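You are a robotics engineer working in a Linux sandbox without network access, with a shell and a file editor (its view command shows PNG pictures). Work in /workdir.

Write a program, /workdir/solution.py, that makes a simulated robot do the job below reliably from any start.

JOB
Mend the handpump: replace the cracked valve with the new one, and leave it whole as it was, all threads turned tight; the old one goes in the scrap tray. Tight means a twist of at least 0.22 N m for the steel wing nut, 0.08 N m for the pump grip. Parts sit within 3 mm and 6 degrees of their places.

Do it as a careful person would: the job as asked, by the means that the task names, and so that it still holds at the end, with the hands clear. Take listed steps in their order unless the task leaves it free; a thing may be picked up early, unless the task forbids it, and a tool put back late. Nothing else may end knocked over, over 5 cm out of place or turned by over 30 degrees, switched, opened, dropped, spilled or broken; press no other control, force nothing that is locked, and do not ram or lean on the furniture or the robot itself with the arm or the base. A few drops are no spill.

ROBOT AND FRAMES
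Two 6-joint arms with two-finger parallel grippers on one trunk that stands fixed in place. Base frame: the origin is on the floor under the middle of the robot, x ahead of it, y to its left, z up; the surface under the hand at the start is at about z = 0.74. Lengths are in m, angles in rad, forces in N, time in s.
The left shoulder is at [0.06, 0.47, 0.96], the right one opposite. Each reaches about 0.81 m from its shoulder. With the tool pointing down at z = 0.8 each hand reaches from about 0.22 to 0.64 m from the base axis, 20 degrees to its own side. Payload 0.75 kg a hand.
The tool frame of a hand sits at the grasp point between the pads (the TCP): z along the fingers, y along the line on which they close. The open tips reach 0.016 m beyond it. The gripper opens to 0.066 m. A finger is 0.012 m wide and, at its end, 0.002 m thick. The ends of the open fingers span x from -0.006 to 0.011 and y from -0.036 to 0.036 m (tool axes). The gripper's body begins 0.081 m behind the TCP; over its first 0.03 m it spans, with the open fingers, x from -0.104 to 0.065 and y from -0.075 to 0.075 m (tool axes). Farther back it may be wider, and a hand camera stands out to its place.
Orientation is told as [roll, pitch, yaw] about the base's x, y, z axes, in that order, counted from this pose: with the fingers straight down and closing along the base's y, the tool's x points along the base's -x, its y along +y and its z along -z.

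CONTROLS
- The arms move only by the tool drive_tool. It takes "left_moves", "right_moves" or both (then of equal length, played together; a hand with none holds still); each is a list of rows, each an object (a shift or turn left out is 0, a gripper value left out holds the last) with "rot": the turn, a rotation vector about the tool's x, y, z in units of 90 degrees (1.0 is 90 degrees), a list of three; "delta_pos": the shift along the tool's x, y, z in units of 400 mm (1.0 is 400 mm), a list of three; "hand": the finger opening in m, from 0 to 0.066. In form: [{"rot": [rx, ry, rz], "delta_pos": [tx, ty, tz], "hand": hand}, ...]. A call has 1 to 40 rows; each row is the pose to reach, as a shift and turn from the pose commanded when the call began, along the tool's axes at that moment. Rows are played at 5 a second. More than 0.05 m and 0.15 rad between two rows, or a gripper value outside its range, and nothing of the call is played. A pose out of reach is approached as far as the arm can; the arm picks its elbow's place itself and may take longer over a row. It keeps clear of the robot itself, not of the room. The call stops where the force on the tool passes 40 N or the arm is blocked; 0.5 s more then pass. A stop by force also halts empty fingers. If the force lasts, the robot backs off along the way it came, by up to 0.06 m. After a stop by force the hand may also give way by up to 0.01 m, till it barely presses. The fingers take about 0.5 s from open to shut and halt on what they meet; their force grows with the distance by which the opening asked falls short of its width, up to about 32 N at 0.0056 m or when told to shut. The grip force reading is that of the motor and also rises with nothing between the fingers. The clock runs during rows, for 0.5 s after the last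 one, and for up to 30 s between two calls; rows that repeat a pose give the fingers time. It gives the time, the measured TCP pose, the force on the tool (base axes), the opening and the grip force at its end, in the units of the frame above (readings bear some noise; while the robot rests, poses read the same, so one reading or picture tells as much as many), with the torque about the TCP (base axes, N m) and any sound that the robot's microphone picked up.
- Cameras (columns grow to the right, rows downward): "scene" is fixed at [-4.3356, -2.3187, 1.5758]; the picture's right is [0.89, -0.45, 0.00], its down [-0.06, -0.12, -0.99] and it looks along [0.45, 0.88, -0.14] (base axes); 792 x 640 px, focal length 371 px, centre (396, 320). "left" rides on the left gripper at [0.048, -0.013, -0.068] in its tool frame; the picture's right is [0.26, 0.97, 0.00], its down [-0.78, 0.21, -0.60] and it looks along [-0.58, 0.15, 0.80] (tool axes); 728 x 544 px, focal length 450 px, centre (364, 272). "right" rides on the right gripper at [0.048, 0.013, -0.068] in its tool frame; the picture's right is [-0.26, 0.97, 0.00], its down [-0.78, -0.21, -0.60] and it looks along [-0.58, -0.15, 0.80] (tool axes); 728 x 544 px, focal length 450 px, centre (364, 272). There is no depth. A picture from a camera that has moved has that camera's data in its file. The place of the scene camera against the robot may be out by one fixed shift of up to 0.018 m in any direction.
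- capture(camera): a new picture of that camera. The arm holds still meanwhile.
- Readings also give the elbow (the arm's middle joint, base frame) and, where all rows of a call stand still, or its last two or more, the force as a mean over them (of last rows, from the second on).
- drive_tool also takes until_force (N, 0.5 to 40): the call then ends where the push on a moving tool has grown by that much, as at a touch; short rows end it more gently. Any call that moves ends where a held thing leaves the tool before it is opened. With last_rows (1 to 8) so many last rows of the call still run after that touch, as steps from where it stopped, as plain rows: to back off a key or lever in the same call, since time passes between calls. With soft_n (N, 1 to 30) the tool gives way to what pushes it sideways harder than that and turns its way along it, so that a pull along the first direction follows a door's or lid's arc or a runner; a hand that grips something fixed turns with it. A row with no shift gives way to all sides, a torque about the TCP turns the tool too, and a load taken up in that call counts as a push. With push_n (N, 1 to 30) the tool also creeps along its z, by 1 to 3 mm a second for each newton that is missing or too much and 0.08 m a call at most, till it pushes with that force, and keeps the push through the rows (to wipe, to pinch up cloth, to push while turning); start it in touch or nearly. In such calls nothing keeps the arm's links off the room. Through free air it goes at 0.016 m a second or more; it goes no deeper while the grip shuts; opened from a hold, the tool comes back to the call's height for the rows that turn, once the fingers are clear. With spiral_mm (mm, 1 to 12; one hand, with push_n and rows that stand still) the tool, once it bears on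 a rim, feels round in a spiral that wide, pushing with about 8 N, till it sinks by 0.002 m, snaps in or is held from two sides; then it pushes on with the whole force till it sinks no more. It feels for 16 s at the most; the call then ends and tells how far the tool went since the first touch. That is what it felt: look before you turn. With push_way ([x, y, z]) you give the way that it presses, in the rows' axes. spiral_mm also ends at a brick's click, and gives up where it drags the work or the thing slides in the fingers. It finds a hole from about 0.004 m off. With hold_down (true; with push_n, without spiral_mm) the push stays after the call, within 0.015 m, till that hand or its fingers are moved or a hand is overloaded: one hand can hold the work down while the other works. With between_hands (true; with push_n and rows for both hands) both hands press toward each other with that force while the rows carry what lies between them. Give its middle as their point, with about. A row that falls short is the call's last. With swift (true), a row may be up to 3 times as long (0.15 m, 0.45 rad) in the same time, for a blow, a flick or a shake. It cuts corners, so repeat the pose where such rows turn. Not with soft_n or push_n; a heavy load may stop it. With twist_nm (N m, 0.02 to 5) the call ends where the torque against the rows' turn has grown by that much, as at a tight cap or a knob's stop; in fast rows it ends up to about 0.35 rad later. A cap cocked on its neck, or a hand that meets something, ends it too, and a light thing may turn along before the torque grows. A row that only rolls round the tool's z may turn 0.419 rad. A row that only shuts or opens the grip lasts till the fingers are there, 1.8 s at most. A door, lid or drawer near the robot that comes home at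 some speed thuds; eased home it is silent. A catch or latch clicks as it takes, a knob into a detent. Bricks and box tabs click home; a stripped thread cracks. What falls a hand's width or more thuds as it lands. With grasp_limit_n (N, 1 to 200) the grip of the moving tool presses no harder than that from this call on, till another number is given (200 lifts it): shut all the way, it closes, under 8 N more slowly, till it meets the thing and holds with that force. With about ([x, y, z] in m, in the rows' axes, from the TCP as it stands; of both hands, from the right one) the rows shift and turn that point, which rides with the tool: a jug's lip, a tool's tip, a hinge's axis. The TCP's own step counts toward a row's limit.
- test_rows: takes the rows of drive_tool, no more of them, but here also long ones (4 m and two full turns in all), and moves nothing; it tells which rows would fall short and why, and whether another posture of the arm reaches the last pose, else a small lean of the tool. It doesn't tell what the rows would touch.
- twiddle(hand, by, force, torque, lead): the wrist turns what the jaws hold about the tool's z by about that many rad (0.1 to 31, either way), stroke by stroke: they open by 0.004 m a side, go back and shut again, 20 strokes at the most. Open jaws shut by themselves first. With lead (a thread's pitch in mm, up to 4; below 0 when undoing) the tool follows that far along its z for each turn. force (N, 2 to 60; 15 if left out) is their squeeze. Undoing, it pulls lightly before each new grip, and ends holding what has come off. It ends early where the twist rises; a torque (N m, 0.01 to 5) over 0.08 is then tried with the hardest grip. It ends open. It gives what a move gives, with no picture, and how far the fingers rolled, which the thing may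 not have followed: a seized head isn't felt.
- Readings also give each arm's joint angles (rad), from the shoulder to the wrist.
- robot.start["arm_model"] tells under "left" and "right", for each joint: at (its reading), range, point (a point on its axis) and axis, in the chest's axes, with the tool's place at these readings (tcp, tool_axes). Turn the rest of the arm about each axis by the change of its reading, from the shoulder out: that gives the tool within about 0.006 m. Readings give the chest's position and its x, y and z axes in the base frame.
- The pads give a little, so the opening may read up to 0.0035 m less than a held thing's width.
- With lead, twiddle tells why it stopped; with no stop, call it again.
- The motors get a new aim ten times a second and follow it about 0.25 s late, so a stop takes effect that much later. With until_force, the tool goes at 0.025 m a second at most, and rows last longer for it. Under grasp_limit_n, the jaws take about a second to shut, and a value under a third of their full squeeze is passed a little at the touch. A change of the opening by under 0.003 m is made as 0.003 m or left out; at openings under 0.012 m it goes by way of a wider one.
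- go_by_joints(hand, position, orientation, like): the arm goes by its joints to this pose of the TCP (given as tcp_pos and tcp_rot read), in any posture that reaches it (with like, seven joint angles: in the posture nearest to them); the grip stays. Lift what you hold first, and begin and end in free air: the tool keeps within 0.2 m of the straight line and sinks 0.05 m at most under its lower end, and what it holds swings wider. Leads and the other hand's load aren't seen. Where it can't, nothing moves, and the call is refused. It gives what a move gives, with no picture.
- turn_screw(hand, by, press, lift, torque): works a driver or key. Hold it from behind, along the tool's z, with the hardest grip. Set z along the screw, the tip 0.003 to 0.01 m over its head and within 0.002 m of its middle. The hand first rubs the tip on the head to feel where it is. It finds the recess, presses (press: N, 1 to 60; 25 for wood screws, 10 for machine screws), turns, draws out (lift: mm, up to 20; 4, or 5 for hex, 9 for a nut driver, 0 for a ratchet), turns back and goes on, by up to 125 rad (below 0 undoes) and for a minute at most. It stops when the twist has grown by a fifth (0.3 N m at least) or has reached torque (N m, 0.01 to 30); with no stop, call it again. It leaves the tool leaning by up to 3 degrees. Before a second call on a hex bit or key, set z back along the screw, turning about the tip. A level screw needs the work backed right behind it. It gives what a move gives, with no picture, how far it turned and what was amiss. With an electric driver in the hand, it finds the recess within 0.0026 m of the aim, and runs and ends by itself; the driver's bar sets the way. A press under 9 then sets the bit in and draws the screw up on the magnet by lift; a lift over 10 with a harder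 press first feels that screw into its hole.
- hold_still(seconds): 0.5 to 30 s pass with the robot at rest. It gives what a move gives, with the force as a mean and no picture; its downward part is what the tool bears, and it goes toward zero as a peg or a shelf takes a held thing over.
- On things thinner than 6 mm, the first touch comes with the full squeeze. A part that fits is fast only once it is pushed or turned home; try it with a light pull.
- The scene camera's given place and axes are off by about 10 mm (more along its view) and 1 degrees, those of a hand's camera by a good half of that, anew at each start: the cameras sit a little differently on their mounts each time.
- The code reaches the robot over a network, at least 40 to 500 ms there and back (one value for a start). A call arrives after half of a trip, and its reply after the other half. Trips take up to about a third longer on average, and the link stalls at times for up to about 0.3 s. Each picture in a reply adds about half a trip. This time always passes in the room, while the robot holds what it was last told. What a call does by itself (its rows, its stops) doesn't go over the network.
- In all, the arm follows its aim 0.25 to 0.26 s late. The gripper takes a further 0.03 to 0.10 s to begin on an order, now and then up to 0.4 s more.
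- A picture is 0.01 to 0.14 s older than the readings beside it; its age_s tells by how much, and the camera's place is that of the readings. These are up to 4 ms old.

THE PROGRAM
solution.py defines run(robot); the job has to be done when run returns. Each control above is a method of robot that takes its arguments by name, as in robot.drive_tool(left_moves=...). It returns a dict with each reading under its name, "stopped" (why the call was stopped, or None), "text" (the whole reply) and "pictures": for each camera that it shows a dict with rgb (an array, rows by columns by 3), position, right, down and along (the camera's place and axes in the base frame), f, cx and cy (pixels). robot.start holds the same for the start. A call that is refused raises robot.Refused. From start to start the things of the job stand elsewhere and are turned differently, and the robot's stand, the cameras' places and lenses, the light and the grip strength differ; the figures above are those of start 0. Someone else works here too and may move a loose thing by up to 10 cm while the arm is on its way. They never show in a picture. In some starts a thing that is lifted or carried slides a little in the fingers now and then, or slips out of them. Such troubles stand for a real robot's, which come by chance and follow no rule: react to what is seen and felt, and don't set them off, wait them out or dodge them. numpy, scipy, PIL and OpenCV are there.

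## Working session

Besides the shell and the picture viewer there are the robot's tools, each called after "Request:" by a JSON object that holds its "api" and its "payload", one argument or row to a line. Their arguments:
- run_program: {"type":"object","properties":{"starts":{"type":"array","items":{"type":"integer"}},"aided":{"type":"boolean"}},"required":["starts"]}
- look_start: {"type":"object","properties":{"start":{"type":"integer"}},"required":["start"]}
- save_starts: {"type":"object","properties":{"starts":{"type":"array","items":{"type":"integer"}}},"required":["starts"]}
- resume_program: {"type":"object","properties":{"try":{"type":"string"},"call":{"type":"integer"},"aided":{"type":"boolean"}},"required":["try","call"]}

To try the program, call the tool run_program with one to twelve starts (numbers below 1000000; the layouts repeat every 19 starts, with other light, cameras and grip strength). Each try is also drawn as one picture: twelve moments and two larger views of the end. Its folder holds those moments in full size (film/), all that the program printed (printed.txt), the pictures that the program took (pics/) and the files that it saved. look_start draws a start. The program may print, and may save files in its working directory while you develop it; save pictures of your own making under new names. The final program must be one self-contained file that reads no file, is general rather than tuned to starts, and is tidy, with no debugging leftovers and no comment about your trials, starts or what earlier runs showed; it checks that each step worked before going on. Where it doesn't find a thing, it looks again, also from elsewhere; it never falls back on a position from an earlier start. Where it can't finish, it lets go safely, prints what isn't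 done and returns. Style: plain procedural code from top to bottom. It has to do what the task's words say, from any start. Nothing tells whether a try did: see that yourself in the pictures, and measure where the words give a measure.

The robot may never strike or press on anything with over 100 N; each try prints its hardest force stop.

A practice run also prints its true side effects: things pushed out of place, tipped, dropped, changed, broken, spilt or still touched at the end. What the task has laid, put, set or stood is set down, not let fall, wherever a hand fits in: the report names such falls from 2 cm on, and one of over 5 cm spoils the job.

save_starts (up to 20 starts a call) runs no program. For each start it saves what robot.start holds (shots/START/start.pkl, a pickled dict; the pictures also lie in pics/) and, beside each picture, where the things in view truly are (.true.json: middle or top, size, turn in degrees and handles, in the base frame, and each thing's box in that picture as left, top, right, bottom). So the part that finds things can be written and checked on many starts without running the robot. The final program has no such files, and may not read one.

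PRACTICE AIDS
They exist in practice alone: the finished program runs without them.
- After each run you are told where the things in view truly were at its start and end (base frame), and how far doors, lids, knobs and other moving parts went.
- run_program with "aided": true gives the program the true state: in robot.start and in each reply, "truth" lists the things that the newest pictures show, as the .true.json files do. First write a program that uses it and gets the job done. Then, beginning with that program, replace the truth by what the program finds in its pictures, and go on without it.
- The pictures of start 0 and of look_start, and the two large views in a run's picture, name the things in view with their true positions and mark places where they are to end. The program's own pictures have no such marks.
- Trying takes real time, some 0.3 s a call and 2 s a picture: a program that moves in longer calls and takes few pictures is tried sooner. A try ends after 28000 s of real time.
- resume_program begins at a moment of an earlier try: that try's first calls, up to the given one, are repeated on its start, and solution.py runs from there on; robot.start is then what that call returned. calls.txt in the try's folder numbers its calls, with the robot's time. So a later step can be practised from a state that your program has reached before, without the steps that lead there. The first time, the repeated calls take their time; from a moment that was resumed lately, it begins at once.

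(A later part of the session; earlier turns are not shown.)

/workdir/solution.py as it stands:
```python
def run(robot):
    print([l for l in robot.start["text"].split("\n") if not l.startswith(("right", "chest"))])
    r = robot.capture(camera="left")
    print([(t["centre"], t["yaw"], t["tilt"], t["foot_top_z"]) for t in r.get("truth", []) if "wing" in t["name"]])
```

```bash
cd /workdir; d=runs/044_start102; n=$(grep -n "take off the right" $d/log.txt | cut -d: -f1); tail -n +$n $d/log.txt | grep -E "^stroke|^picture|TRUTH steel wing nut \[0.[45]|^refit right|^fork|^   \. " | sed -n 26,48p | cut -c1-190; awk '$2>300 && $2<390 {printf "%s:%s:%s ", $1,$2,substr($4,1,3)}' $d/calls.txt
```

```text
   . l t=360.7 n=26 p=[ -2.35 -57.56 188.15] gap=27.7 F=[-3.2  3.5 -1. ] T=[ 0.04 -0.01 -0.13] lag=[-0.17 -1.04 -0.31 -0.11 -0.44  0.87]  
stroke right nut 180.0 height 6.9842570964992365 twist 0.13552550369608948
   . l t=366.3 n=23 p=[ -1.57 -58.13 188.23] gap=27.5 F=[ 0.7 -0.7  1.2] T=[-0.02  0.04 -0.07] lag=[-0.06 -0.92 -0.66  0.03  0.16  0.46]  
stroke right nut 120.0 height 7.3997067932319025 twist 0.06169068861048432
   . l t=367.5 n=2 p=[-13.32 -61.51 213.51] gap=27.4 F=[ 0.5 -0.6 -1.7] T=[-0.02  0.    0.04] lag=[ 0.1  -2.   -1.43 -0.16  0.15 -0.26]  
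picture 32 left t=367.5
      TRUTH steel wing nut [0.49, 0.04, 0.92] yaw 176.0 tilt 0 [0.909, 0.931]
refit right nut 0.87 153 0.07 [  0.16 -59.58 169.41] yaw -94.4 moved [0.16 0.42 0.01] [-0.19  0.07  0.58]
   . l t=375.4 n=26 p=[ -1.23 -58.11 191.23] gap=27.4 F=[-0.7  0.7 -0.5] T=[ 0.02 -0.03 -0.08] lag=[-0.08 -0.75 -0.54 -0.18  0.07  0.59]  
stroke right nut 180.0 height 7.4 twist 0.08132927646689415
   . l t=381.5 n=26 p=[ -0.79 -57.35 191.01] gap=27.4 F=[-3.8  4.3 -0.2] T=[ 0.    0.02 -0.07] lag=[ 0.06 -0.86 -0.32 -0.06 -0.17  0.27]  
stroke right nut 180.0 height 7.4 twist 0.06720522974339439
   . l t=383.6 n=2 p=[-13.54 -61.3  211.91] gap=27.4 F=[-0.6  0.1 -2.2] T=[-0.05  0.02  0.03] lag=[-0.   -1.9  -1.96 -0.23  0.49 -0.67]  
   . l t=386.7 n=6 p=[ -7.68 -62.05 236.27] gap=27.4 F=[-4.7  7.8 -2.1] T=[-0.09  0.03  0.03] lag=[ 0.31 -0.64 -0.78 -0.7  -0.19 -0.06]  
   . l t=388.8 n=2 p=[ -7.88 -62.15 236.18] gap=30.4 F=[-1.8  2.  -0.2] T=[-0.01 -0.05  0.02] lag=[ 0.32 -0.64 -0.78 -0.81 -0.2  -0.05]  
picture 33 left t=388.8
      TRUTH steel wing nut [0.498, 0.053, 0.91] yaw 152.0 tilt 90 [0.896, 0.925]
refit right nut 0.1 24 0.04 [ -0.4  -59.93 168.73] yaw -93.4 moved [-0.4   0.07 -0.67] [-0.01 -0.04  1.08]
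refit right nut 0.1 24 0.04 [ -0.39 -59.93 168.74] yaw -93.4 moved [-0.39  0.07 -0.66] [-0.   -0.04  1.04]
refit right nut 0.08 17 0.07 [ -0.74 -61.26 163.22] yaw 97.9 moved [ 0.26 -0.26  0.22] [-0.01  0.04  1.92]
refit right nut 0.19 31 0.06 [ -0.93 -58.81 162.05] yaw 0.3 moved [-0.6   0.19 -0.95] [ 0.01 -0.05  0.28]
refit right nut 0.13 23 0.07 [  0.32 -61.44 162.87] yaw 134.3 moved [-0.01 -0.44 -0.13] [ 0.05  0.   -9.69]
refit right nut 0.11 23 0.05 [ -1.58 -58.86 162.22] yaw 32.4 moved [-0.58  0.14 -0.78] [ 0.   -0.04 -3.57]
95:305.5:dri 96:311.6:dri 97:317.6:dri 98:323.7:dri 99:329.9:dri 100:336.0:dri 101:342.5:dri 102:348.6:dri 103:354.6:dri 104:360.7:dri 105:366.3:dri 106:367.5:dri 107:367.8:cap 108:375.4:dri 109:381.5:dri 110:383.6:dri 111:386.7:dri 112:388.8:dri 113:389.1:cap tail: cannot open '1255' for reading: No such file or directory
```

```bash
cd /workdir; ls dev dev/old runs | head -150; wc -l dev/p*.py dev/old/final_a.py
```

```text
dev:
ba.py
ba0.npy
ba0.py
bench.py
body0.py
dev_hooks.py
e1.py
e2.py
e3.py
fin.py
fing0.py
fing1.py
helix.py
inhand.py
kerr.py
kerr2.py
kin0.py
lib0.py
lint.py
lint2.py
m1.py
m2.py
m3.py
m4.py
m5.py
m6.py
m7.py
m8.py
m9.py
mk.sh
model0.py
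old
p00_head.py
p10_math.py
p20_solids.py
p25_parts.py
p30_fit.py
p40_arm.py
p45_paths.py
p50_calib.py
p60_things.py
p65_carry.py
p67_fallen.py
p70_nuts.py
p72_stack.py
p75_job.py
probes.py
pump1.pkl
pump1.py
pump2.pkl
pump2.py
pump3.pkl
pump3.py
rect0.py
s.py
sub.py
tw.py
vis.py
x0.py
x1.py
x2.py
x3.py
x4.py
x5.py
x6.py
x7.py
x8.py
x9.py

dev/old:
ctx3
ctx4
final_a.py
p00_head.py
p10_math.py
p20_solids.py
p25_parts.py
p30_fit.py
p40_arm.py
p45_paths.py
p50_calib.py
p60_things.py
p65_carry.py
p70_nuts.py
p72_stack.py

runs:
002_start1
003_start4
004_start0
004_start2
004_start4
004_start6
005_start0
005_start1
006_start0
006_start4
007_start4
008_start4
009_start4
010_start4
011_start4
012_start4
013_start4
014_start4
015_start4
016_start4
017_start4
018_start4
019_start4
020_start4
021_start4
022_start4
023_start4
024_start4
025_start0
025_start4
025_start5
025_start6
026_start0
026_start1
026_start12
026_start16
026_start2
026_start3
026_start4
026_start5
026_start6
026_start8
027_start2
028_start3
029_start2
030_start3
031_start2
032_start3
033_start0
034_start0
034_start1
034_start10
034_start12
034_start14
034_start18
034_start2
034_start3
034_start4
034_start5
034_start6
034_start8
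035_start0
    17 dev/p00_head.py
    66 dev/p10_math.py
   173 dev/p20_solids.py
   103 dev/p25_parts.py
   192 dev/p30_fit.py
   249 dev/p40_arm.py
   194 dev/p45_paths.py
   214 dev/p50_calib.py
   142 dev/p60_things.py
   188 dev/p65_carry.py
   167 dev/p67_fallen.py
   183 dev/p70_nuts.py
   278 dev/p72_stack.py
   206 dev/p75_job.py
     7 dev/probes.py
    45 dev/pump1.py
    13 dev/pump2.py
    47 dev/pump3.py
  2340 dev/old/final_a.py
  4824 total
```

```bash
cd /workdir; cp dev/old/final_a.py solution.py; cat dev/p65_carry.py dev/p70_nuts.py
```

```text
# ---------------------------------------------------------------- carrying the small parts

LEANS = np.radians([0, 7, 14, 21, 28, 35, 42])
HOVER = 0.045
NUDGES = 0.001 * np.array([(0, 0, 0), (0, 0, 0), (1, 0, 0), (-1, 0, 0), (0, 1, 0), (0, -1, 0),
                           (1.5, 1.5, 0), (-1.5, -1.5, 0), (1.5, -1.5, 0), (-1.5, 1.5, 0)])


def grasps_of(name, lean):
    """The hand's poses, in a part's own frame, from which it can be taken with this lean."""
    azimuths = [90, -90, 70, -70, 110, -110] if name in NUTS else np.arange(-180, 180, 10)
    height = GRIPS[name]["height"] + 0.004 * np.sin(lean)
    return [tips_at(height * UP, tool_axes(np.radians(azimuth), lean)) for azimuth in azimuths]


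def awkwardness(arm, hand):
    """A cost for leaning the hand and for turning it away from the arm's own direction."""
    return np.arccos(np.clip(-hand[2, 2], -1, 1)) + 0.1 * abs(wrap(heading(-hand[:3, 0]) - bearing(arm, hand[:3, 3])))


def way_to_take(arm, name, at, leans):
    """The best way to take a part at a pose: (cost, [hand, hand above it]), or None. Leans come with their costs."""
    last = arm["things"][name].get("grasp")
    options = [(cost + awkwardness(arm, at @ grasp) + (0 if last is None else 0.3 * (apart(grasp, last)[1] > 0.1))
                + (abs(grasp[1, 1]) if name in NUTS else 0), [at @ grasp, above(at @ grasp, HOVER)])
               for lean, cost in leans.items() for grasp in grasps_of(name, lean)]
    return best_of(arm, options, GRIPS[name]["opening"], [name])


def leans_for(arm, name, place):
    """The leans with which a part can be set down at a place, with their costs."""
    leans = {}
    for lean in LEANS:
        turns = np.radians([0, 45, 90, 135]) if name in NUTS else [0.0]
        ways = [way_to_take(arm, name, spun(yaw, place), {lean: 0.0}) for yaw in turns]
        if any(ways):
            leans[lean] = min(way[0] for way in ways if way) - lean
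    return leans


def take(arm, name, leans):
    """Pick a part up, after a last look at it from close by."""
    thing = arm["things"][name]
    make_way(arm["other"])
    for _ in range(3):
        way = way_to_take(arm, name, thing["at"], leans)
        if way is None:
            raise Slipped(f"the {arm['side']} hand cannot get at the {name}")
        grasp, before = inverse(thing["at"]) @ way[1][0], thing["at"]
        go(arm, way[1][1], GRIPS[name]["opening"])
        view = look(arm)
        if not (spot(arm, view, name, before[:3, 3], 0.05) if on_bench(thing) else see_in_pump(arm, view, name)):
            raise Slipped(f"the {name} is not where it was")
        hand = (thing["at"] if name in NUTS else pose(thing["at"][:3, 3], before[:3, :3])) @ grasp
        if (np.array(apart(hand, way[1][0])) < (0.008, 0.2)).all() and joints_for(arm, above(hand, 0.035)) is not None:
            break
    else:
        raise Slipped(f"the {name} does not keep its place")
    glide(arm, hand, 0.003, glide(arm, above(hand, 0.008), 0.01))
    set_grip(arm, 0.0)
    if abs(arm["gap"] - GRIPS[name]["width"]) > 0.004:
        set_grip(arm, GRIPS[name]["opening"], 1)
        glide(arm, above(hand, HOVER), 0.012)
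        raise Slipped(f"the fingers missed the {name}")
    count_as_held(arm, [name])
    thing["grasp"], thing["in_hand"][1, 3] = grasp, inverse(grasp)[1, 3]
    glide(arm, above(hand, 0.03), 0.008)


def see_in_hand(arm, view, name):
    """Measure how a part sits in the fingers."""
    at = place_of(arm["things"][name])
    guesses = [at] + [about(hand_at(arm)[:3, 3], way * 0.25 * hand_at(arm)[:3, 1]) @ at for way in (-1, 1)]
    return best_fit(arm, view, name, guesses, IN_FINGERS, (16, 8, 4, 3), least=0.5)


def way_to_put(arm, name, place, height=HOVER):
    """The best pose for a held part, upright at a place, or None."""
    thing = arm["things"][name]
    options = []
    for yaw in np.radians(np.arange(-180, 180, 10)):
        hand = spun(yaw, place) @ inverse(thing["in_hand"])
        cost = awkwardness(arm, hand) + (abs(yaw) if name == "cage" and place[2] > SEAT_FLOOR else 0)
        options.append((cost, [above(hand, min(height, 0.02)), above(hand, HOVER)], spun(yaw, place)))
    way = best_of(arm, options, arm["gap"] + 0.012, ["new valve"] if name == "cage" else [])
    return None if way is None else way[2]


def bring_over(arm, name, place, height):
    """Carry a held part, upright, to a height above a place. Returns the pose that it is to have there."""
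    at = way_to_put(arm, name, place, height)
    if at is None:
        raise Slipped(f"the {name} cannot be put there as it is held")
    go(arm, above(at @ inverse(arm["things"][name]["in_hand"]), height))
    return at


def let_go(arm, name):
    count_as_let_go(arm)
    set_grip(arm, GRIPS[name]["opening"])
    glide(arm, above(hand_at(arm), HOVER), 0.012)


def lower(arm, name, at):
    """Stand a held part at a pose that it hangs over."""
    thing = arm["things"][name]
    hand = at @ inverse(thing["in_hand"])
    glide(arm, above(hand, -0.001), 0.003, glide(arm, above(hand, 0.008), 0.01))
    let_go(arm, name)
    thing["at"] = spun(yaw_of(thing["at"]), [*thing["at"][:2, 3], at[2, 3]])


def set_down(arm, name, place):
    """Stand a held part on the bench, and see that it stands."""
    at = bring_over(arm, name, place, HOVER)
    see_in_hand(arm, look(arm), name)
    lower(arm, name, at)
    if not spot(arm, look(arm), name, place, 0.05):
        raise Slipped(f"the {name} does not stand where it was put")


def fit_in(arm, name, place, rim):
    """Lower a held part into its narrow place in the pump. Where it misses, it stays `rim` higher and is tried again."""
    thing = arm["things"][name]
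    at = bring_over(arm, name, place, rim + (0.018 if name == "cage" else 0.013))
    for nudge in NUDGES:
        view = look(arm)
        sight_pump(arm, view)
        see_in_hand(arm, view, name)
        hand = pose(nudge) @ at @ inverse(thing["in_hand"])
        lead = home_in(arm, above(hand, rim + 0.003), 0.008)
        glide(arm, above(hand, rim - 0.0055), 0.002, lead, above(hand, rim + 0.003))
        if name in NUTS:
            see_in_hand(arm, look(arm), name)
        miss = place_of(thing)[:3, 3] - place
        note("in", name, miss * 1000)  #dev
        if miss[2] < rim - 0.0025 and np.hypot(*miss[:2]) < (0.0018 if name in NUTS else 0.003):
            if rim > 0.006:
                glide(arm, above(hand, -0.0005), 0.003, lead, above(hand, rim - 0.0055))
            let_go(arm, name)
            thing["at"] = at
            return
        glide(arm, above(hand, rim + 0.013), 0.005)
    glide(arm, above(hand, HOVER), 0.008)
    set_down(arm, name, free_place([arm], name))
    raise Slipped(f"the {name} does not go into its place")


def free_place(arms, name):
    """A place on the bench that is clear of all things and in easy reach: before the pump, or between two arms."""
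    arm = arms[0]
    wanted = np.array([-0.165, 0.07]) if len(arms) == 1 else apply(arm["base"], [0.32, 0.0, BENCH_HEIGHT])[:2]
    cloud = np.vstack([apply(place_of(thing), thing["skin"])[::5, :2] for other, thing in arm["things"].items()
                       if other != name and place_of(thing) is not None])
    steps = np.arange(-0.25, 0.251, 0.01)
    shifts = sorted(np.dstack(np.meshgrid(steps, steps)).reshape(-1, 2), key=np.linalg.norm)
    for farthest in (0.56, 0.6, 0.65):
        for place in np.c_[wanted + shifts, np.zeros(len(shifts))]:
            world = apply(inverse(arm["base"]), place)
            reaches = [np.linalg.norm((world - one["shoulder"])[:2]) for one in arms]
            in_the_way = np.linalg.norm(place) < 0.165 or (place[1] > 0.09 and place[0] > -0.16)
            if (world[0] > 0.3 and 0.23 < min(reaches) and max(reaches) < farthest and not in_the_way
                    and np.linalg.norm(cloud - place[:2], axis=1).min() > 0.055):
                return place
    raise Trouble(f"there is no room on the bench for the {name}")


def fetch(arm, name, place):
    """Get a part into the hand so that it can be put at a place; by way of the bench, where need be."""
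    thing = arm["things"][name]
    if thing["holder"] is arm and way_to_put(arm, name, place) is not None:
        return
    leans = leans_for(arm, name, place)
    for one in (arm, arm["other"]):
        may_take = not thing["holder"] and (on_bench(thing) or one["side"] == "left")
        if may_take and one is arm and way_to_take(arm, name, thing["at"], leans):
            break
        if may_take or thing["holder"] is one:
            between = free_place([arm] if one is arm and arm["side"] == "left" else [arm, arm["other"]], name)
            leans_between = leans_for(one, name, between)
            if may_take and way_to_take(one, name, thing["at"], leans_between):
                take(one, name, leans_between)
            if thing["holder"] is one:
                set_down(one, name, between)
                break
    take(arm, name, leans)


# ---------------------------------------------------------------- the wing nuts
# The half open fingers work a nut like a fork: down on either side of its wings, round, up and back.

PITCH = 0.00125
THREAD = 6 * 2 * np.pi  # how far a nut turns between its seat and the end of its rod
FREE_HEIGHT = 0.0074  # how far it has then risen
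SHORT_OF_SEAT = np.radians(65)
FORK_GAP = 0.028
FORK_LIFT = 0.022
FORK_PLAY = np.radians(53)  # how far the fork turns before it meets the wings
ROLL_LIMIT = 2.85
FIRM_TWIST = 0.55  # the 0.22 N m asked for, the wrist's own friction and a good margin


def fork_at(name, axes, height, back=0.0):
    """The hand's pose for a nut that has risen by this height, drawn back along the fingers."""
    return pose(HOMES[name] + (0.016 + height) * UP - (FINGER_END - 0.008 + back) * axes[:, 2], axes)


def rolled(joints, roll):
    return np.r_[joints[:5], roll]


def fork_axes(arm, name):
    """The hand's axes, as upright as reach and the pump's grip allow, for working a nut all the way round."""
    room, best = clearance_test(arm, FORK_GAP, [name, "cover", "base"]), (np.inf, None)
    for lean in np.radians(np.arange(0, 25, 2)):
        for aside in np.radians(np.arange(-90, 91, 15)) if lean else [0.0]:
            axes = tool_axes(bearing(arm, HOMES[name]) + aside, lean)
            postures = [joints_for(arm, fork_at(name, axes, *where)) for where in ((0.0, 0.0), (0.012, FORK_LIFT))]
            if lean < best[0] and all(joints is not None and ease_of(joints) > 0 for joints in postures):
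                least = min(room(rolled(postures[0], roll)) for roll in np.linspace(-3, 3, 19))
                cost = lean + 40 * max(0.006 - least, 0) + max(0.15 - ease_of(postures[1]), 0)
                best = min(best, (cost, axes), key=lambda option: option[0])
    note("fork", name, best[0], None if best[1] is None else (np.degrees(np.arccos(-best[1][2, 2])), np.degrees(heading(-best[1][:, 0]))))  #dev
    if best[1] is None:
        raise Trouble(f"the hand cannot get at the {name}")
    return best[1]


def risen(arm, name):
    return arm["things"][name]["at"][2, 3] - COVER_TOP


def easing_off(arm):
    """Joint angles that turn the fork back from the wings, so that it cannot drag the nut up with it."""
    way, arm["pressing"] = arm["pressing"], 0
    return [rolled(arm["joints"], arm["joints"][5] - way * share * FORK_PLAY) for share in (0.15, 0.5, 0.8) if way]


def raise_fork(arm, name, axes):
    """Bring the fork over a nut, clear of its wings."""
    joints = reach_for(arm, fork_at(name, axes, risen(arm, name), FORK_LIFT))
    shift, angle = apart(hand_at(arm, rolled(arm["joints"], joints[5])), hand_at(arm, joints))
    path = easing_off(arm)
    if shift > 0.03 or angle > 0.15:
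        send(arm, follow(arm, path))
        return go(arm, hand_at(arm, joints), FORK_GAP)
    path += [rolled(joints, (path or [arm["joints"]])[-1][5])] * 2
    if not (send(arm, follow(arm, path), FORK_GAP) or any(send(arm, follow(arm, path[-2:])) for _ in range(2))):
        raise Trouble(f"the hand does not come clear of the {name}")


def stroke(arm, name, axes, angle, step=0.41, **options):
    """Turn a nut by half a turn at most (anticlockwise above zero). Ends pressing on it; returns how far it turned."""
    thing, way = arm["things"][name], np.sign(angle)
    low, high = (reach_for(arm, fork_at(name, axes, risen(arm, name), back)) for back in (0.0, FORK_LIFT))
    across = low[5] + wrap(yaw_of(thing["at"]) + np.pi / 2 - yaw_of(hand_at(arm, low)), np.pi)
    starts = [start for start in across + np.pi * np.arange(-2, 3) if abs(start) < ROLL_LIMIT]
    start = min(starts, key=lambda roll: max(way * roll + FORK_PLAY + abs(angle) - ROLL_LIMIT, 0)
                + 0.01 * abs(roll - arm["joints"][5]))
    end = np.clip(start + way * FORK_PLAY + angle, -ROLL_LIMIT, ROLL_LIMIT)
    back = easing_off(arm)
    now = (back or [arm["joints"]])[-1][5]
    back += [rolled(high, roll) for roll in np.linspace(now, start, 2 + int(abs(now - start) / 0.41))]
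    touch = start + way * (FORK_PLAY - 0.2)
    down = [rolled(high + share * (low - high), start) for share in (0.0, 0.45, 0.8, 1.0)]
    path = back + down + [rolled(low, roll) for roll in ((start + touch) / 2, touch)]
    turning = [rolled(low, roll) for roll in np.linspace(touch, end, 2 + int(abs(end - touch) / step))[1:]]
    if not send(arm, follow(arm, path if options else path + turning)):
        check_nut(arm, name, axes)
        return 0.0
    if options:
        send(arm, follow(arm, turning), **options)
    arm["pressing"] = way
    turned = way * max(way * (arm["joints"][5] - start) - FORK_PLAY, 0)
    height = np.clip(risen(arm, name) + PITCH * turned / (2 * np.pi), 0, FREE_HEIGHT)
    thing["at"] = spun(yaw_of(thing["at"]) + turned, HOMES[name] + height * UP)
    note("stroke", name, np.degrees(turned).round(), "height", height * 1000, "twist", twist_of(arm))  #dev
    return turned


def twist_of(arm):
    """The torque with which the hand turns what it presses on."""
    return abs(arm["torque"] @ chain(arm, arm["joints"])[0][:3, 2])


def check_nut(arm, name, axes):
    """Look at a nut from just above it, or else from farther off."""
    raise_fork(arm, name, axes)
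    if not see_in_pump(arm, look(arm), name):
        if not find_in_pump(arm, name):
            raise Slipped(f"the {name} is not on its rod")
        raise_fork(arm, name, axes)


def spin_nut(arm, name, axes, angle):
    """Turn a nut by about this angle, in quick strokes."""
    way, left_to_turn = np.sign(angle), abs(angle)
    while left_to_turn > 0.3:
        step = 0.2 if way > 0 and risen(arm, name) < 0.0004 else 0.41
        left_to_turn -= max(way * stroke(arm, name, axes, way * min(left_to_turn, np.pi), step), 0.3)


def unscrew(arm, name, leans):
    """Run a nut off its thread, and leave its wings so that the hand can take it."""
    axes = fork_axes(arm, name)
    check_nut(arm, name, axes)
    seat = arm["things"][name].setdefault("seat", np.clip(risen(arm, name), -0.001, 0.0005))  # as the camera sees it
    for _ in range(4):
        spin_nut(arm, name, axes, 2 * np.pi * max(FREE_HEIGHT - risen(arm, name), 0) / PITCH)
        check_nut(arm, name, axes)
        if risen(arm, name) > seat + FREE_HEIGHT - 0.0008:
            break
    spin_nut(arm, name, axes, 2 * np.pi)
    at = arm["things"][name]["at"]
    ways = {more: way_to_take(arm, name, at @ spun(more), leans) for more in np.radians([0, *range(30, 180, 15)])}
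    spin_nut(arm, name, axes, min(ways, key=lambda more: ways[more][0] + 0.1 * (more > 0) if ways[more] else np.inf))
    raise_fork(arm, name, axes)


def run_down(arm, name):
    """Screw a nut down in quick strokes till it is just short of its seat. The turns are counted by its wings."""
    axes, thing = fork_axes(arm, name), arm["things"][name]
    check_nut(arm, name, axes)
    for _ in range(6):
        seen = 2 * np.pi * (risen(arm, name) - thing["seat"]) / PITCH
        if seen > thing["to_seat"] + 6 * np.pi:  # it has turned without following its thread
            thing["to_seat"] = min(seen - 2 * np.pi, THREAD)
        angle, before = thing["to_seat"] - SHORT_OF_SEAT, yaw_of(thing["at"])
        note("to seat", name, np.degrees(thing["to_seat"]).round(), np.degrees(seen).round())  #dev
        if angle < 0.35:
            return
        angle = angle if angle < 3 * np.pi else np.pi * np.floor(angle / np.pi - 1.5)
        spin_nut(arm, name, axes, -angle)
        check_nut(arm, name, axes)
        thing["to_seat"] -= angle - wrap(yaw_of(thing["at"]) - before + angle, np.pi)
    raise Slipped(f"the {name} does not run down its thread")


def press_on(arm, name, wanted, most):
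    """Turn on in small steps till the twist is as wanted, and well above that at which the nut still gives way.

    Ends early where the wrist runs out of room or the fork creeps off. Returns the twist then wanted and that reached.
    """
    start, place, twists = arm["joints"][5], hand_at(arm)[:3, 3], [twist_of(arm)]
    while max(twists) - 0.2 < twists[-1] < wanted and arm["aim"][5] > -ROLL_LIMIT - 0.1:
        step = np.clip((wanted - twists[-1]) / 12 + 0.008, 0.015, 0.05)
        if not send(arm, [rolled(arm["aim"], arm["aim"][5] - step)] * 2):
            break
        twists.append(twist_of(arm))
        if step > 0.025 and twists[-1] - twists[-2] < 2.5 * step:
            wanted = np.clip(twists[-1] + 0.4, wanted, most)
        note("TWIST", name, np.degrees(arm["joints"][5]).round(1), round(twists[-1], 2), round(wanted, 2))  #dev
        if (np.abs(hand_at(arm)[:3, 3] - place) > [0.008, 0.008, 0.004]).any():
            break
    arm["things"][name]["at"] = arm["things"][name]["at"] @ spun(arm["joints"][5] - start)
    return wanted, max(twists)


def tighten(arm, name, most):
    """Turn a nut till it stands firm or takes the most twist that it is to get. It must then be seen on the cover."""
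    axes, wanted, firm_tries = fork_axes(arm, name), FIRM_TWIST, 0
    check_nut(arm, name, axes)
    for _ in range(18):
        twist = 0.0
        if stroke(arm, name, axes, -1.7, 0.06, twist_nm=0.12) > -1.5 and arm["pressing"]:
            wanted, twist = press_on(arm, name, wanted, most)
        check_nut(arm, name, axes)
        firm_tries += twist > 0.8 * FIRM_TWIST
        if (twist >= wanted or firm_tries > 3) and risen(arm, name) < arm["things"][name]["seat"] + 0.002:
            return
    raise Trouble(f"the {name} does not come tight")
```

```bash
cd /workdir; cat dev/p75_job.py dev/p40_arm.py
```

```text
# ---------------------------------------------------------------- the job, step by step

LEFT_TOUR = [(0.27, 0.1, 0.6, 0), (0.26, 0.1, -0.3, 0), (0.24, 0.75, 0.6, 0), (0.24, 0.75, -0.45, 0),
             (0.25, 0.0, 0.0, -1.0), (0.26, 0.1, 0.0, 1.2), (0.25, 0.0, 0.0, 0)]
RIGHT_TOUR = [(0.32, 0.1, 0.0, 0), (0.3, 0.1, -0.5, 0.6), (0.3, 0.6, 0.5, 0), (0.28, 0.3, 0.0, -0.7)]


def attempts(arm, name, count=5):
    """Count the attempts at a part; before each but the first, look for it unless a hand holds it."""
    for attempt in range(count):
        if attempt and not arm["things"][name]["holder"]:
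            recover(arm, name)
        yield attempt
    raise Trouble(f"the {name} would not stay in the fingers or in its place")


def get_to_know(left):
    right = left["other"]
    make_way(right)
    learn_camera(left)
    find_pump(left)
    learn_arm(left, LEFT_TOUR)
    right["base"] = left["base"]
    make_way(left)
    learn_camera(right)
    learn_arm(right, RIGHT_TOUR)
    find(right, "tray")
    find(right, "new valve")
    make_way(right)


def take_out(arm, name):
    """Take a part out of the pump and stand it on the bench."""
    thing = arm["things"][name]
    for _ in attempts(arm, name):
        if on_bench(thing) and not thing["holder"]:
            return
        try:
            place = free_place([arm], name)
            if name in NUTS and not thing["holder"]:
                unscrew(arm, name, leans_for(arm, name, place))
            fetch(arm, name, place)
            return set_down(arm, name, place)
        except Trouble as trouble:
            print(trouble)


def put_in(arm, name):
    """Put a part from the bench into the pump; a nut, on the end of its rod."""
    thing = arm["things"][name]
    place = HOMES[name] + (FREE_HEIGHT * UP if name in NUTS else 0)
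    for _ in attempts(arm, name):
        try:
            if not sits(thing, place):
                fetch(arm, name, place)
                fit_in(arm, name, place, (ROD_TOP if name in NUTS else SEAT_RIM) - place[2])
                if not (see_in_pump(arm, look(arm), name) and sits(thing, place)):
                    raise Slipped(f"the {name} does not sit as it should")
            return
        except Trouble as trouble:
            print(trouble)


def sits(thing, place):
    return not thing["holder"] and np.linalg.norm(thing["at"][:3, 3] - place) < 0.0028 and tilt_of(thing["at"]) < 0.09


def scrap_old_valve(left):
    things, name = left["things"], "old valve"
    for _ in attempts(left, name, 6):
        try:
            if in_tray(things):
                return
            place = apply(things["tray"]["at"], TRAY_FLOOR * UP)
            costs = [(min([lean + cost for lean, cost in leans_for(one, name, place).items()] + [np.inf]), one)
                     for one in (left, left["other"])]
            arm = left if costs[0][0] < max(costs[1][0], 0.65) else left["other"]
            fetch(arm, name, place)
            at = bring_over(arm, name, place, 0.07)
            view = look(arm)
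            see_in_hand(arm, view, name)
            if not spot(arm, view, "tray", place, 0.1):
                find(arm, "tray")
            floor = apply(things["tray"]["at"], TRAY_FLOOR * UP)
            if np.linalg.norm(floor - place) > 0.012 or apart(place_of(things[name]), above(at, 0.07))[0] > 0.012:
                raise Slipped("the tray is not where it was")
            lower(arm, name, pose(floor, at[:3, :3]))
            if not (best_fit(arm, look(arm), name, [things[name]["at"]], ANY_WAY, least=0.4) and in_tray(things)):
                raise Slipped("the old valve is not seen in the tray")
            make_way(left["other"])
            return
        except Trouble as trouble:
            print(trouble)


def in_tray(things):
    valve = things["old valve"]
    return not valve["holder"] and (np.abs((inverse(things["tray"]["at"]) @ valve["at"])[:3, 3]) < [0.05, 0.035, 0.015]).all()


def open_pump(arm):
    for _ in range(5):
        try:
            check_stack(arm)
            if not at_home(arm["things"], "barrel", 0.01):
                return
            carry_stack(arm, stack_park(arm))
        except Slipped as slip:
            print(slip)
    raise Trouble("the barrel would not stay in the fingers")


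def close_pump(arm):
    for _ in range(5):
        try:
            check_stack(arm)
            if at_home(arm["things"], "barrel"):
                return square_grip(arm)
            carry_stack(arm, np.eye(4))
        except Slipped as slip:
            print(slip)
    raise Trouble("the pump's upper part does not sit on its base")


def screw_on(arm, name):
    for _ in attempts(arm, name, 3):
        try:
            if not at_home(arm["things"], name, FREE_HEIGHT + 0.002):
                put_in(arm, name)
                arm["things"][name]["to_seat"] = THREAD
            return run_down(arm, name)
        except Slipped as slip:
            print(slip)


def tighten_nuts(arm):
    """Bed the cover against both nuts and ease it again; then tighten them for good, and feel the first once more."""
    tighten(arm, "left nut", 0.6)
    spin_nut(arm, "left nut", fork_axes(arm, "left nut"), 2 * np.pi)
    for name, most in (("right nut", 0.75), ("left nut", 1.2), ("right nut", 0.75)):
        tighten(arm, name, most)
    find_stack(arm)
    square_grip(arm)


STEPS = [  # what is to be done, the function that does it, and the part that it works on
    ("find the pump, the new valve and the scrap tray", get_to_know),
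    ("take off the left wing nut", take_out, "left nut"),
    ("take off the right wing nut", take_out, "right nut"),
    ("lift off barrel, head and cover", open_pump),
    ("take out the cage", take_out, "cage"),
    ("put the cracked valve in the scrap tray", scrap_old_valve),
    ("put in the new valve", put_in, "new valve"),
    ("put back the cage", put_in, "cage"),
    ("put back barrel, head and cover", close_pump),
    ("screw on the left wing nut", screw_on, "left nut"),
    ("screw on the right wing nut", screw_on, "right nut"),
    ("tighten the wing nuts", tighten_nuts),
]


def set_up(robot):
    things = {name: new_thing(solids, pose(HOMES[name]) if name not in ("new valve", "tray") else None)
              for name, solids in SHAPES.items()}
    left, right = new_arm(robot, "left", things), new_arm(robot, "right", things)
    left["other"], right["other"] = right, left
    return left


def put_down_load(arm):
    """Stand whatever the hand holds on the bench."""
    things = arm["things"]
    if things["barrel"]["holder"] is arm:
        park, at = stack_park(arm), place_of(things["barrel"])
        move_stack(arm, above(at, LIFTED - at[2, 3]), 0.007)
        move_stack(arm, above(park, LIFTED - ON_BENCH), 0.005)
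        stand_stack(arm, park)
    for name in GRIPS:
        if things[name]["holder"] is arm:
            set_down(arm, name, free_place([arm], name))


def run(robot):
    spy(robot)  #dev
    left, done = resumed(robot) or (set_up(robot), 0)  #dev
    #final left, done = set_up(robot), 0
    try:
        for title, step, *part in STEPS[done:]:  #dev
        #final for _, step, *part in STEPS:
            note("#####", title)  #dev
            step(left, *part)
            done += 1
            checkpoint(left, done)  #dev
    except (Trouble, robot.Refused) as trouble:
        note(traceback.format_exc())  #dev
        print("Cannot go on:", trouble)
    for arm in (left, left["other"]):
        for action in (put_down_load, make_way):
            try:
                action(arm)
            except (Trouble, robot.Refused) as trouble:
                print(f"While clearing the {arm['side']} hand:", trouble)
    for title, *_ in STEPS[done:]:
        print("Not done:", title)
    if done == len(STEPS):
        print("The pump is mended.")
# ---------------------------------------------------------------- the arms
# Poses of the hands are in the pump's frame. Each arm keeps what turns its readings into such
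# poses: the offsets of its joints, the place of its base and the place of its camera on the hand.

UPPER_ARM = np.array([0.05955, 0.0, 0.3])
FOREARM, HAND_LENGTH = 0.3, 0.2
WRIST_TO_TOOL = np.array([[0.0, 0, 1], [0, 1, 0], [-1, 0, 0]])
JOINT_LOW = np.array([-3.0, -1.7, 0.36, -2.95, -1.75, -2.95])
JOINT_HIGH = np.array([3.0, 1.17, 2.95, 2.95, 2.12, 2.95])
OPEN = 0.066
ABOVE_ALL = 0.25  # the height that a hand keeps till its arm has seen the pump


class Trouble(Exception):
    """A step that could not be done."""


class Slipped(Trouble):
    """A thing is not where it should be, in the fingers or elsewhere; the step can be begun again."""


def given_camera(picture):
    before, _, after = np.linalg.svd(np.array([picture[key] for key in ("right", "down", "along")]).T)
    return pose(picture["position"], before @ after)


def new_arm(robot, side, things):
    left = 1 if side == "left" else -1
    arm = dict(robot=robot, side=side, shoulder=np.array([0.06, 0.47 * left, 0.96]),
               signs=np.array([-left, 1, 1, -left, 1, -left]), offsets=np.zeros(6), base=pose(-BENCH_HEIGHT * UP),
               things=things, sightings=[], barred=[], load=0.0, grip=OPEN, pressing=0, floor=ABOVE_ALL,
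               base_doubt=[0.17, 0.1, 0.1] if left > 0 else [0.03, 0.01, 0.01], height_doubt=0.0005 if left > 0 else 0.003)
    read(arm, robot.start)
    arm["mount"] = arm["given_mount"] = inverse(chain(arm, arm["joints"])[0]) @ given_camera(robot.start["pictures"][side])
    anchor(arm)
    return arm


def chain(arm, joints):
    """The tool's pose for these joint angles, with a point on each joint's axis and its direction."""
    q = joints * arm["signs"]
    upper = turn([0, 0, q[0]]) @ turn([0, q[1], 0])
    fore = upper @ turn([0, q[2] - np.pi / 2, 0]) @ turn([q[3], 0, 0])
    hand = fore @ turn([0, q[4], 0]) @ turn([q[5], 0, 0])
    elbow = arm["shoulder"] + upper @ UPPER_ARM
    wrist = elbow + FOREARM * fore[:, 0]
    points = np.array([arm["shoulder"], arm["shoulder"], elbow, wrist, wrist, wrist])
    axes = np.array([UP, upper[:, 1], upper[:, 1], fore[:, 0], fore[:, 1], hand[:, 0]]) * arm["signs"][:, None]
    return pose(wrist + HAND_LENGTH * hand[:, 0], hand @ WRIST_TO_TOOL), points, axes


def jacobian_of(arm, joints):
    tool, points, axes = chain(arm, joints)
    return np.vstack([np.cross(axes, tool[:3, 3] - points).T, axes.T])


def hand_at(arm, joints=None):
    """Where the hand truly is."""
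    return arm["base"] @ chain(arm, (arm["joints"] if joints is None else joints) + arm["offsets"])[0]


def joints_for(arm, hand):
    """The joint readings that put the hand at this pose, or None if it is out of reach."""
    tool = inverse(arm["base"]) @ hand
    wrist = tool[:3, 3] - HAND_LENGTH * tool[:3, 2] - arm["shoulder"]
    reach, upper, bend = np.linalg.norm(wrist), np.linalg.norm(UPPER_ARM), np.arctan2(UPPER_ARM[0], UPPER_ARM[2])
    if not 0.1 < reach < upper + FOREARM:
        return None
    lift = np.arccos(wrist[2] / reach) - np.arccos((upper ** 2 + reach ** 2 - FOREARM ** 2) / (2 * upper * reach)) - bend
    fold = np.pi - np.arccos((upper ** 2 + FOREARM ** 2 - reach ** 2) / (2 * upper * FOREARM)) + bend
    rest = (turn([0, 0, heading(wrist)]) @ turn([0, lift + fold - np.pi / 2, 0])).T @ tool[:3, :3] @ WRIST_TO_TOOL.T
    joints = np.array([heading(wrist), lift, fold, np.arctan2(rest[1, 0], -rest[2, 0]),
                       np.arccos(np.clip(rest[0, 0], -1, 1)), np.arctan2(rest[0, 1], rest[0, 2])])
    joints = joints * arm["signs"] - arm["offsets"]
    return joints if (joints > JOINT_LOW).all() and (joints < JOINT_HIGH).all() and joints[4] > 0.2 else None


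def refined(arm, joints, tool, stiffness):
    """Joint angles near these that agree better with a reading of the tool's pose."""
    now = chain(arm, joints)[0]
    weights = np.array([4.0, 4, 4, 1, 1, 1])
    miss = weights * np.r_[(tool - now)[:3, 3], turn_vector(tool[:3, :3] @ now[:3, :3].T)]
    rates = weights[:, None] * jacobian_of(arm, joints)
    return joints + np.linalg.solve(rates.T @ rates + stiffness * np.eye(6), rates.T @ miss)


def read(arm, reply):
    """Take in a reply."""
    side = arm["side"]
    axes = Rotation.from_euler("xyz", reply[side + "_tcp_rot"]).as_matrix() @ FINGERS_DOWN
    joints = np.delete(np.array(reply[side + "_joint angles"], float), 2)
    arm["joints"] = refined(arm, joints, pose(reply[side + "_tcp_pos"], axes), 1.0)
    arm["gap"] = reply[side + "_finger_gap"]
    arm["force"] = np.array(reply[side + "_ft_force"], float)  #dev
    arm["torque"] = np.array(reply[side + "_wrist_torque"], float)
    arm["reply"] = reply  #dev


def lag_of(arm, joints, way):
    """How far the command must lead the joints, against their weight and their friction."""
    tool, points, axes = chain(arm, joints)
    lever = lambda place: (np.cross(place - points, -UP) * axes).sum(1)
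    weight = lever(points[3] + 0.08 * tool[:3, 2]) + arm["load"] * lever(tool[:3, 3])
    weight[1] += 0.4 * lever(points[2])[1]
    friction = np.array([0.3, 0.22 + 0.8 * abs(weight[1]), 0.38, 0.17, 0.12, 0.38])
    return np.radians(way * friction - np.array([0, 2.15, 1.9, 4.0, 4.5, 0]) * weight)


def anchor(arm):
    """Command the pose that the arm is in, so that the commanded pose is known."""
    arm["way"] = np.zeros(6)
    arm["aim"] = np.clip(arm["joints"] + lag_of(arm, arm["joints"], arm["way"]), JOINT_LOW - 0.05, JOINT_HIGH + 0.05)
    tool = chain(arm, arm["aim"])[0]
    try:
        read(arm, arm["robot"].go_by_joints(
            hand=arm["side"], position=tool[:3, 3].tolist(), like=np.insert(arm["aim"], 2, 0.0).tolist(),
            orientation=Rotation.from_matrix(tool[:3, :3] @ FINGERS_DOWN).as_euler("xyz").tolist()))
    except arm["robot"].Refused:
        note("anchor refused")  #dev
        arm["aim"] = arm["joints"]


def short_steps(arm, start, end):
    """Joint angles from one command to the next, none farther from the last than a row may be."""
    longest = (0.047, 0.415 if np.array_equal(start[:5], end[:5]) else 0.145)
    for count in itertools.count(2 + int(np.abs(end - start).max() / 0.415)):
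        steps = np.linspace(start, end, count)
        tools = [chain(arm, joints)[0] for joints in steps]
        if np.less([apart(one, other) for one, other in zip(tools, tools[1:])], longest).all():
            return list(steps[1:])


def send(arm, aims, grip=None, **options):
    """Play commanded joint angles as rows. Tells whether all of them were played."""
    arm["grip"] = arm["grip"] if grip is None else float(grip)
    steps = [arm["aim"]]
    for aim in aims:
        steps += short_steps(arm, steps[-1], aim)
    for first in range(1, len(steps), 40):
        start = inverse(chain(arm, arm["aim"])[0])
        rows = []
        for arm["aim"] in steps[first:first + 40]:
            step = start @ chain(arm, arm["aim"])[0]
            rows.append(dict(delta_pos=(step[:3, 3] / 0.4).tolist(),
                             rot=(turn_vector(step[:3, :3]) / (np.pi / 2)).tolist(), hand=arm["grip"]))
        try:
            reply = arm["robot"].drive_tool(**{arm["side"] + "_moves": rows}, **options)
        except arm["robot"].Refused:
            note("REFUSED", traceback.format_exc())  #dev
            anchor(arm)
            return False
        read(arm, reply)
        trace(arm, len(rows))  #dev
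        stopped = reply["stopped"] or "out of reach" in reply["text"]
        if stopped:
            anchor(arm)
        if held_by(arm) and arm["gap"] < arm["width"] - 0.004:
            count_as_let_go(arm)
            raise Slipped(f"the {arm['side']} hand has lost what it held")
        if stopped:
            return False
    return True


def follow(arm, path, lead=None, start=None):
    """The commands that take the joints along a path. No joint is turned back for a trifle."""
    aims, last = [], arm["joints"] if start is None else start
    for joints in path:
        change = joints - last
        moving = (change * arm["way"] > 0) | (np.abs(change) > 0.0012)
        arm["way"], last = np.where(moving, np.sign(change), arm["way"]), np.where(moving, joints, last)
        aims.append(last + lag_of(arm, last, arm["way"]) + (0 if lead is None else lead))
    return aims


def between(start, end, share):
    return pose(start[:3, 3] + share * (end[:3, 3] - start[:3, 3]),
                turn(share * turn_vector(end[:3, :3] @ start[:3, :3].T)) @ start[:3, :3])


def apart(one, other):
    """The distance and the angle between two poses."""
    return np.linalg.norm(one[:3, 3] - other[:3, 3]), np.linalg.norm(turn_vector(one[:3, :3] @ other[:3, :3].T))


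def reach_for(arm, hand):
    joints = joints_for(arm, hand)
    if joints is None:
        raise Trouble(f"the {arm['side']} arm cannot reach {np.round(hand[:3, 3], 3)}")
    return joints


def eased(count):
    share = np.arange(1, count + 1) / count
    return share - np.sin(2 * np.pi * share) / (4 * np.pi)


def line_to(arm, start, hand, step):
    """Joint angles along a straight line, about a step apart."""
    shift, angle = apart(start, hand)
    count = int(np.ceil(max(shift / step, angle / min(6 * step, 0.08)))) + 1
    return [reach_for(arm, between(start, hand, share)) for share in eased(count)]


def glide(arm, hand, step=0.01, lead=None, start=None):
    """Go in a straight line. Returns the lead that would have made the joints arrive exactly."""
    path = line_to(arm, hand_at(arm) if start is None else start, hand, step)
    if not send(arm, follow(arm, path, lead, None if start is None else reach_for(arm, start))):
        raise Trouble(f"the {arm['side']} hand was stopped on its way")
    return np.clip(path[-1] - arm["joints"] + (0 if lead is None else lead), -0.02, 0.02)


def home_in(arm, hand, rise):
    """Come down exactly on a pose, each joint from one side only. Returns the lead with which to go on down."""
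    goal, lead = reach_for(arm, hand), np.zeros(6)
    back = reach_for(arm, above(hand, rise)) - goal
    start = goal + np.where(back > 0, 1, -1) * np.maximum(np.abs(back), 0.007)
    for _ in range(5):
        aims = follow(arm, rows_between(arm, arm["joints"], start, 0.15) + [start], lead)
        arm["way"] = np.sign(goal - start)
        if not send(arm, aims + follow(arm, [start + share * (goal - start) for share in eased(5)], lead, start)):
            raise Trouble(f"the {arm['side']} hand was stopped on its way")
        miss = apply(hand_at(arm), TIPS) - apply(hand, TIPS)
        note("home in", miss * 1000, np.degrees(lead))  #dev
        if np.hypot(*miss[:2]) < 0.0005 and abs(miss[2]) < 0.001:
            break
        lead = np.clip(lead + goal - arm["joints"], -0.02, 0.02)
    return lead


def set_grip(arm, gap, rows=2, **options):
    return send(arm, [arm["aim"]] * rows, gap, **options)


def tool_axes(azimuth, lean, spin=0.0):
    """Fingers down, then leaning towards the azimuth; at no spin they close across that way."""
    return turn([0, 0, azimuth]) @ turn([0, -lean, 0]) @ turn([0, 0, spin]) @ FINGERS_DOWN


def tips_at(place, axes):
    """The hand's pose that has the middle of the fingertips at a place."""
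    return pose(np.asarray(place) - axes @ TIPS, axes)


def bearing(arm, place):
    """The azimuth from the arm's shoulder to a place."""
    return heading(np.asarray(place)[:2] - apply(arm["base"], arm["shoulder"])[:2])
```

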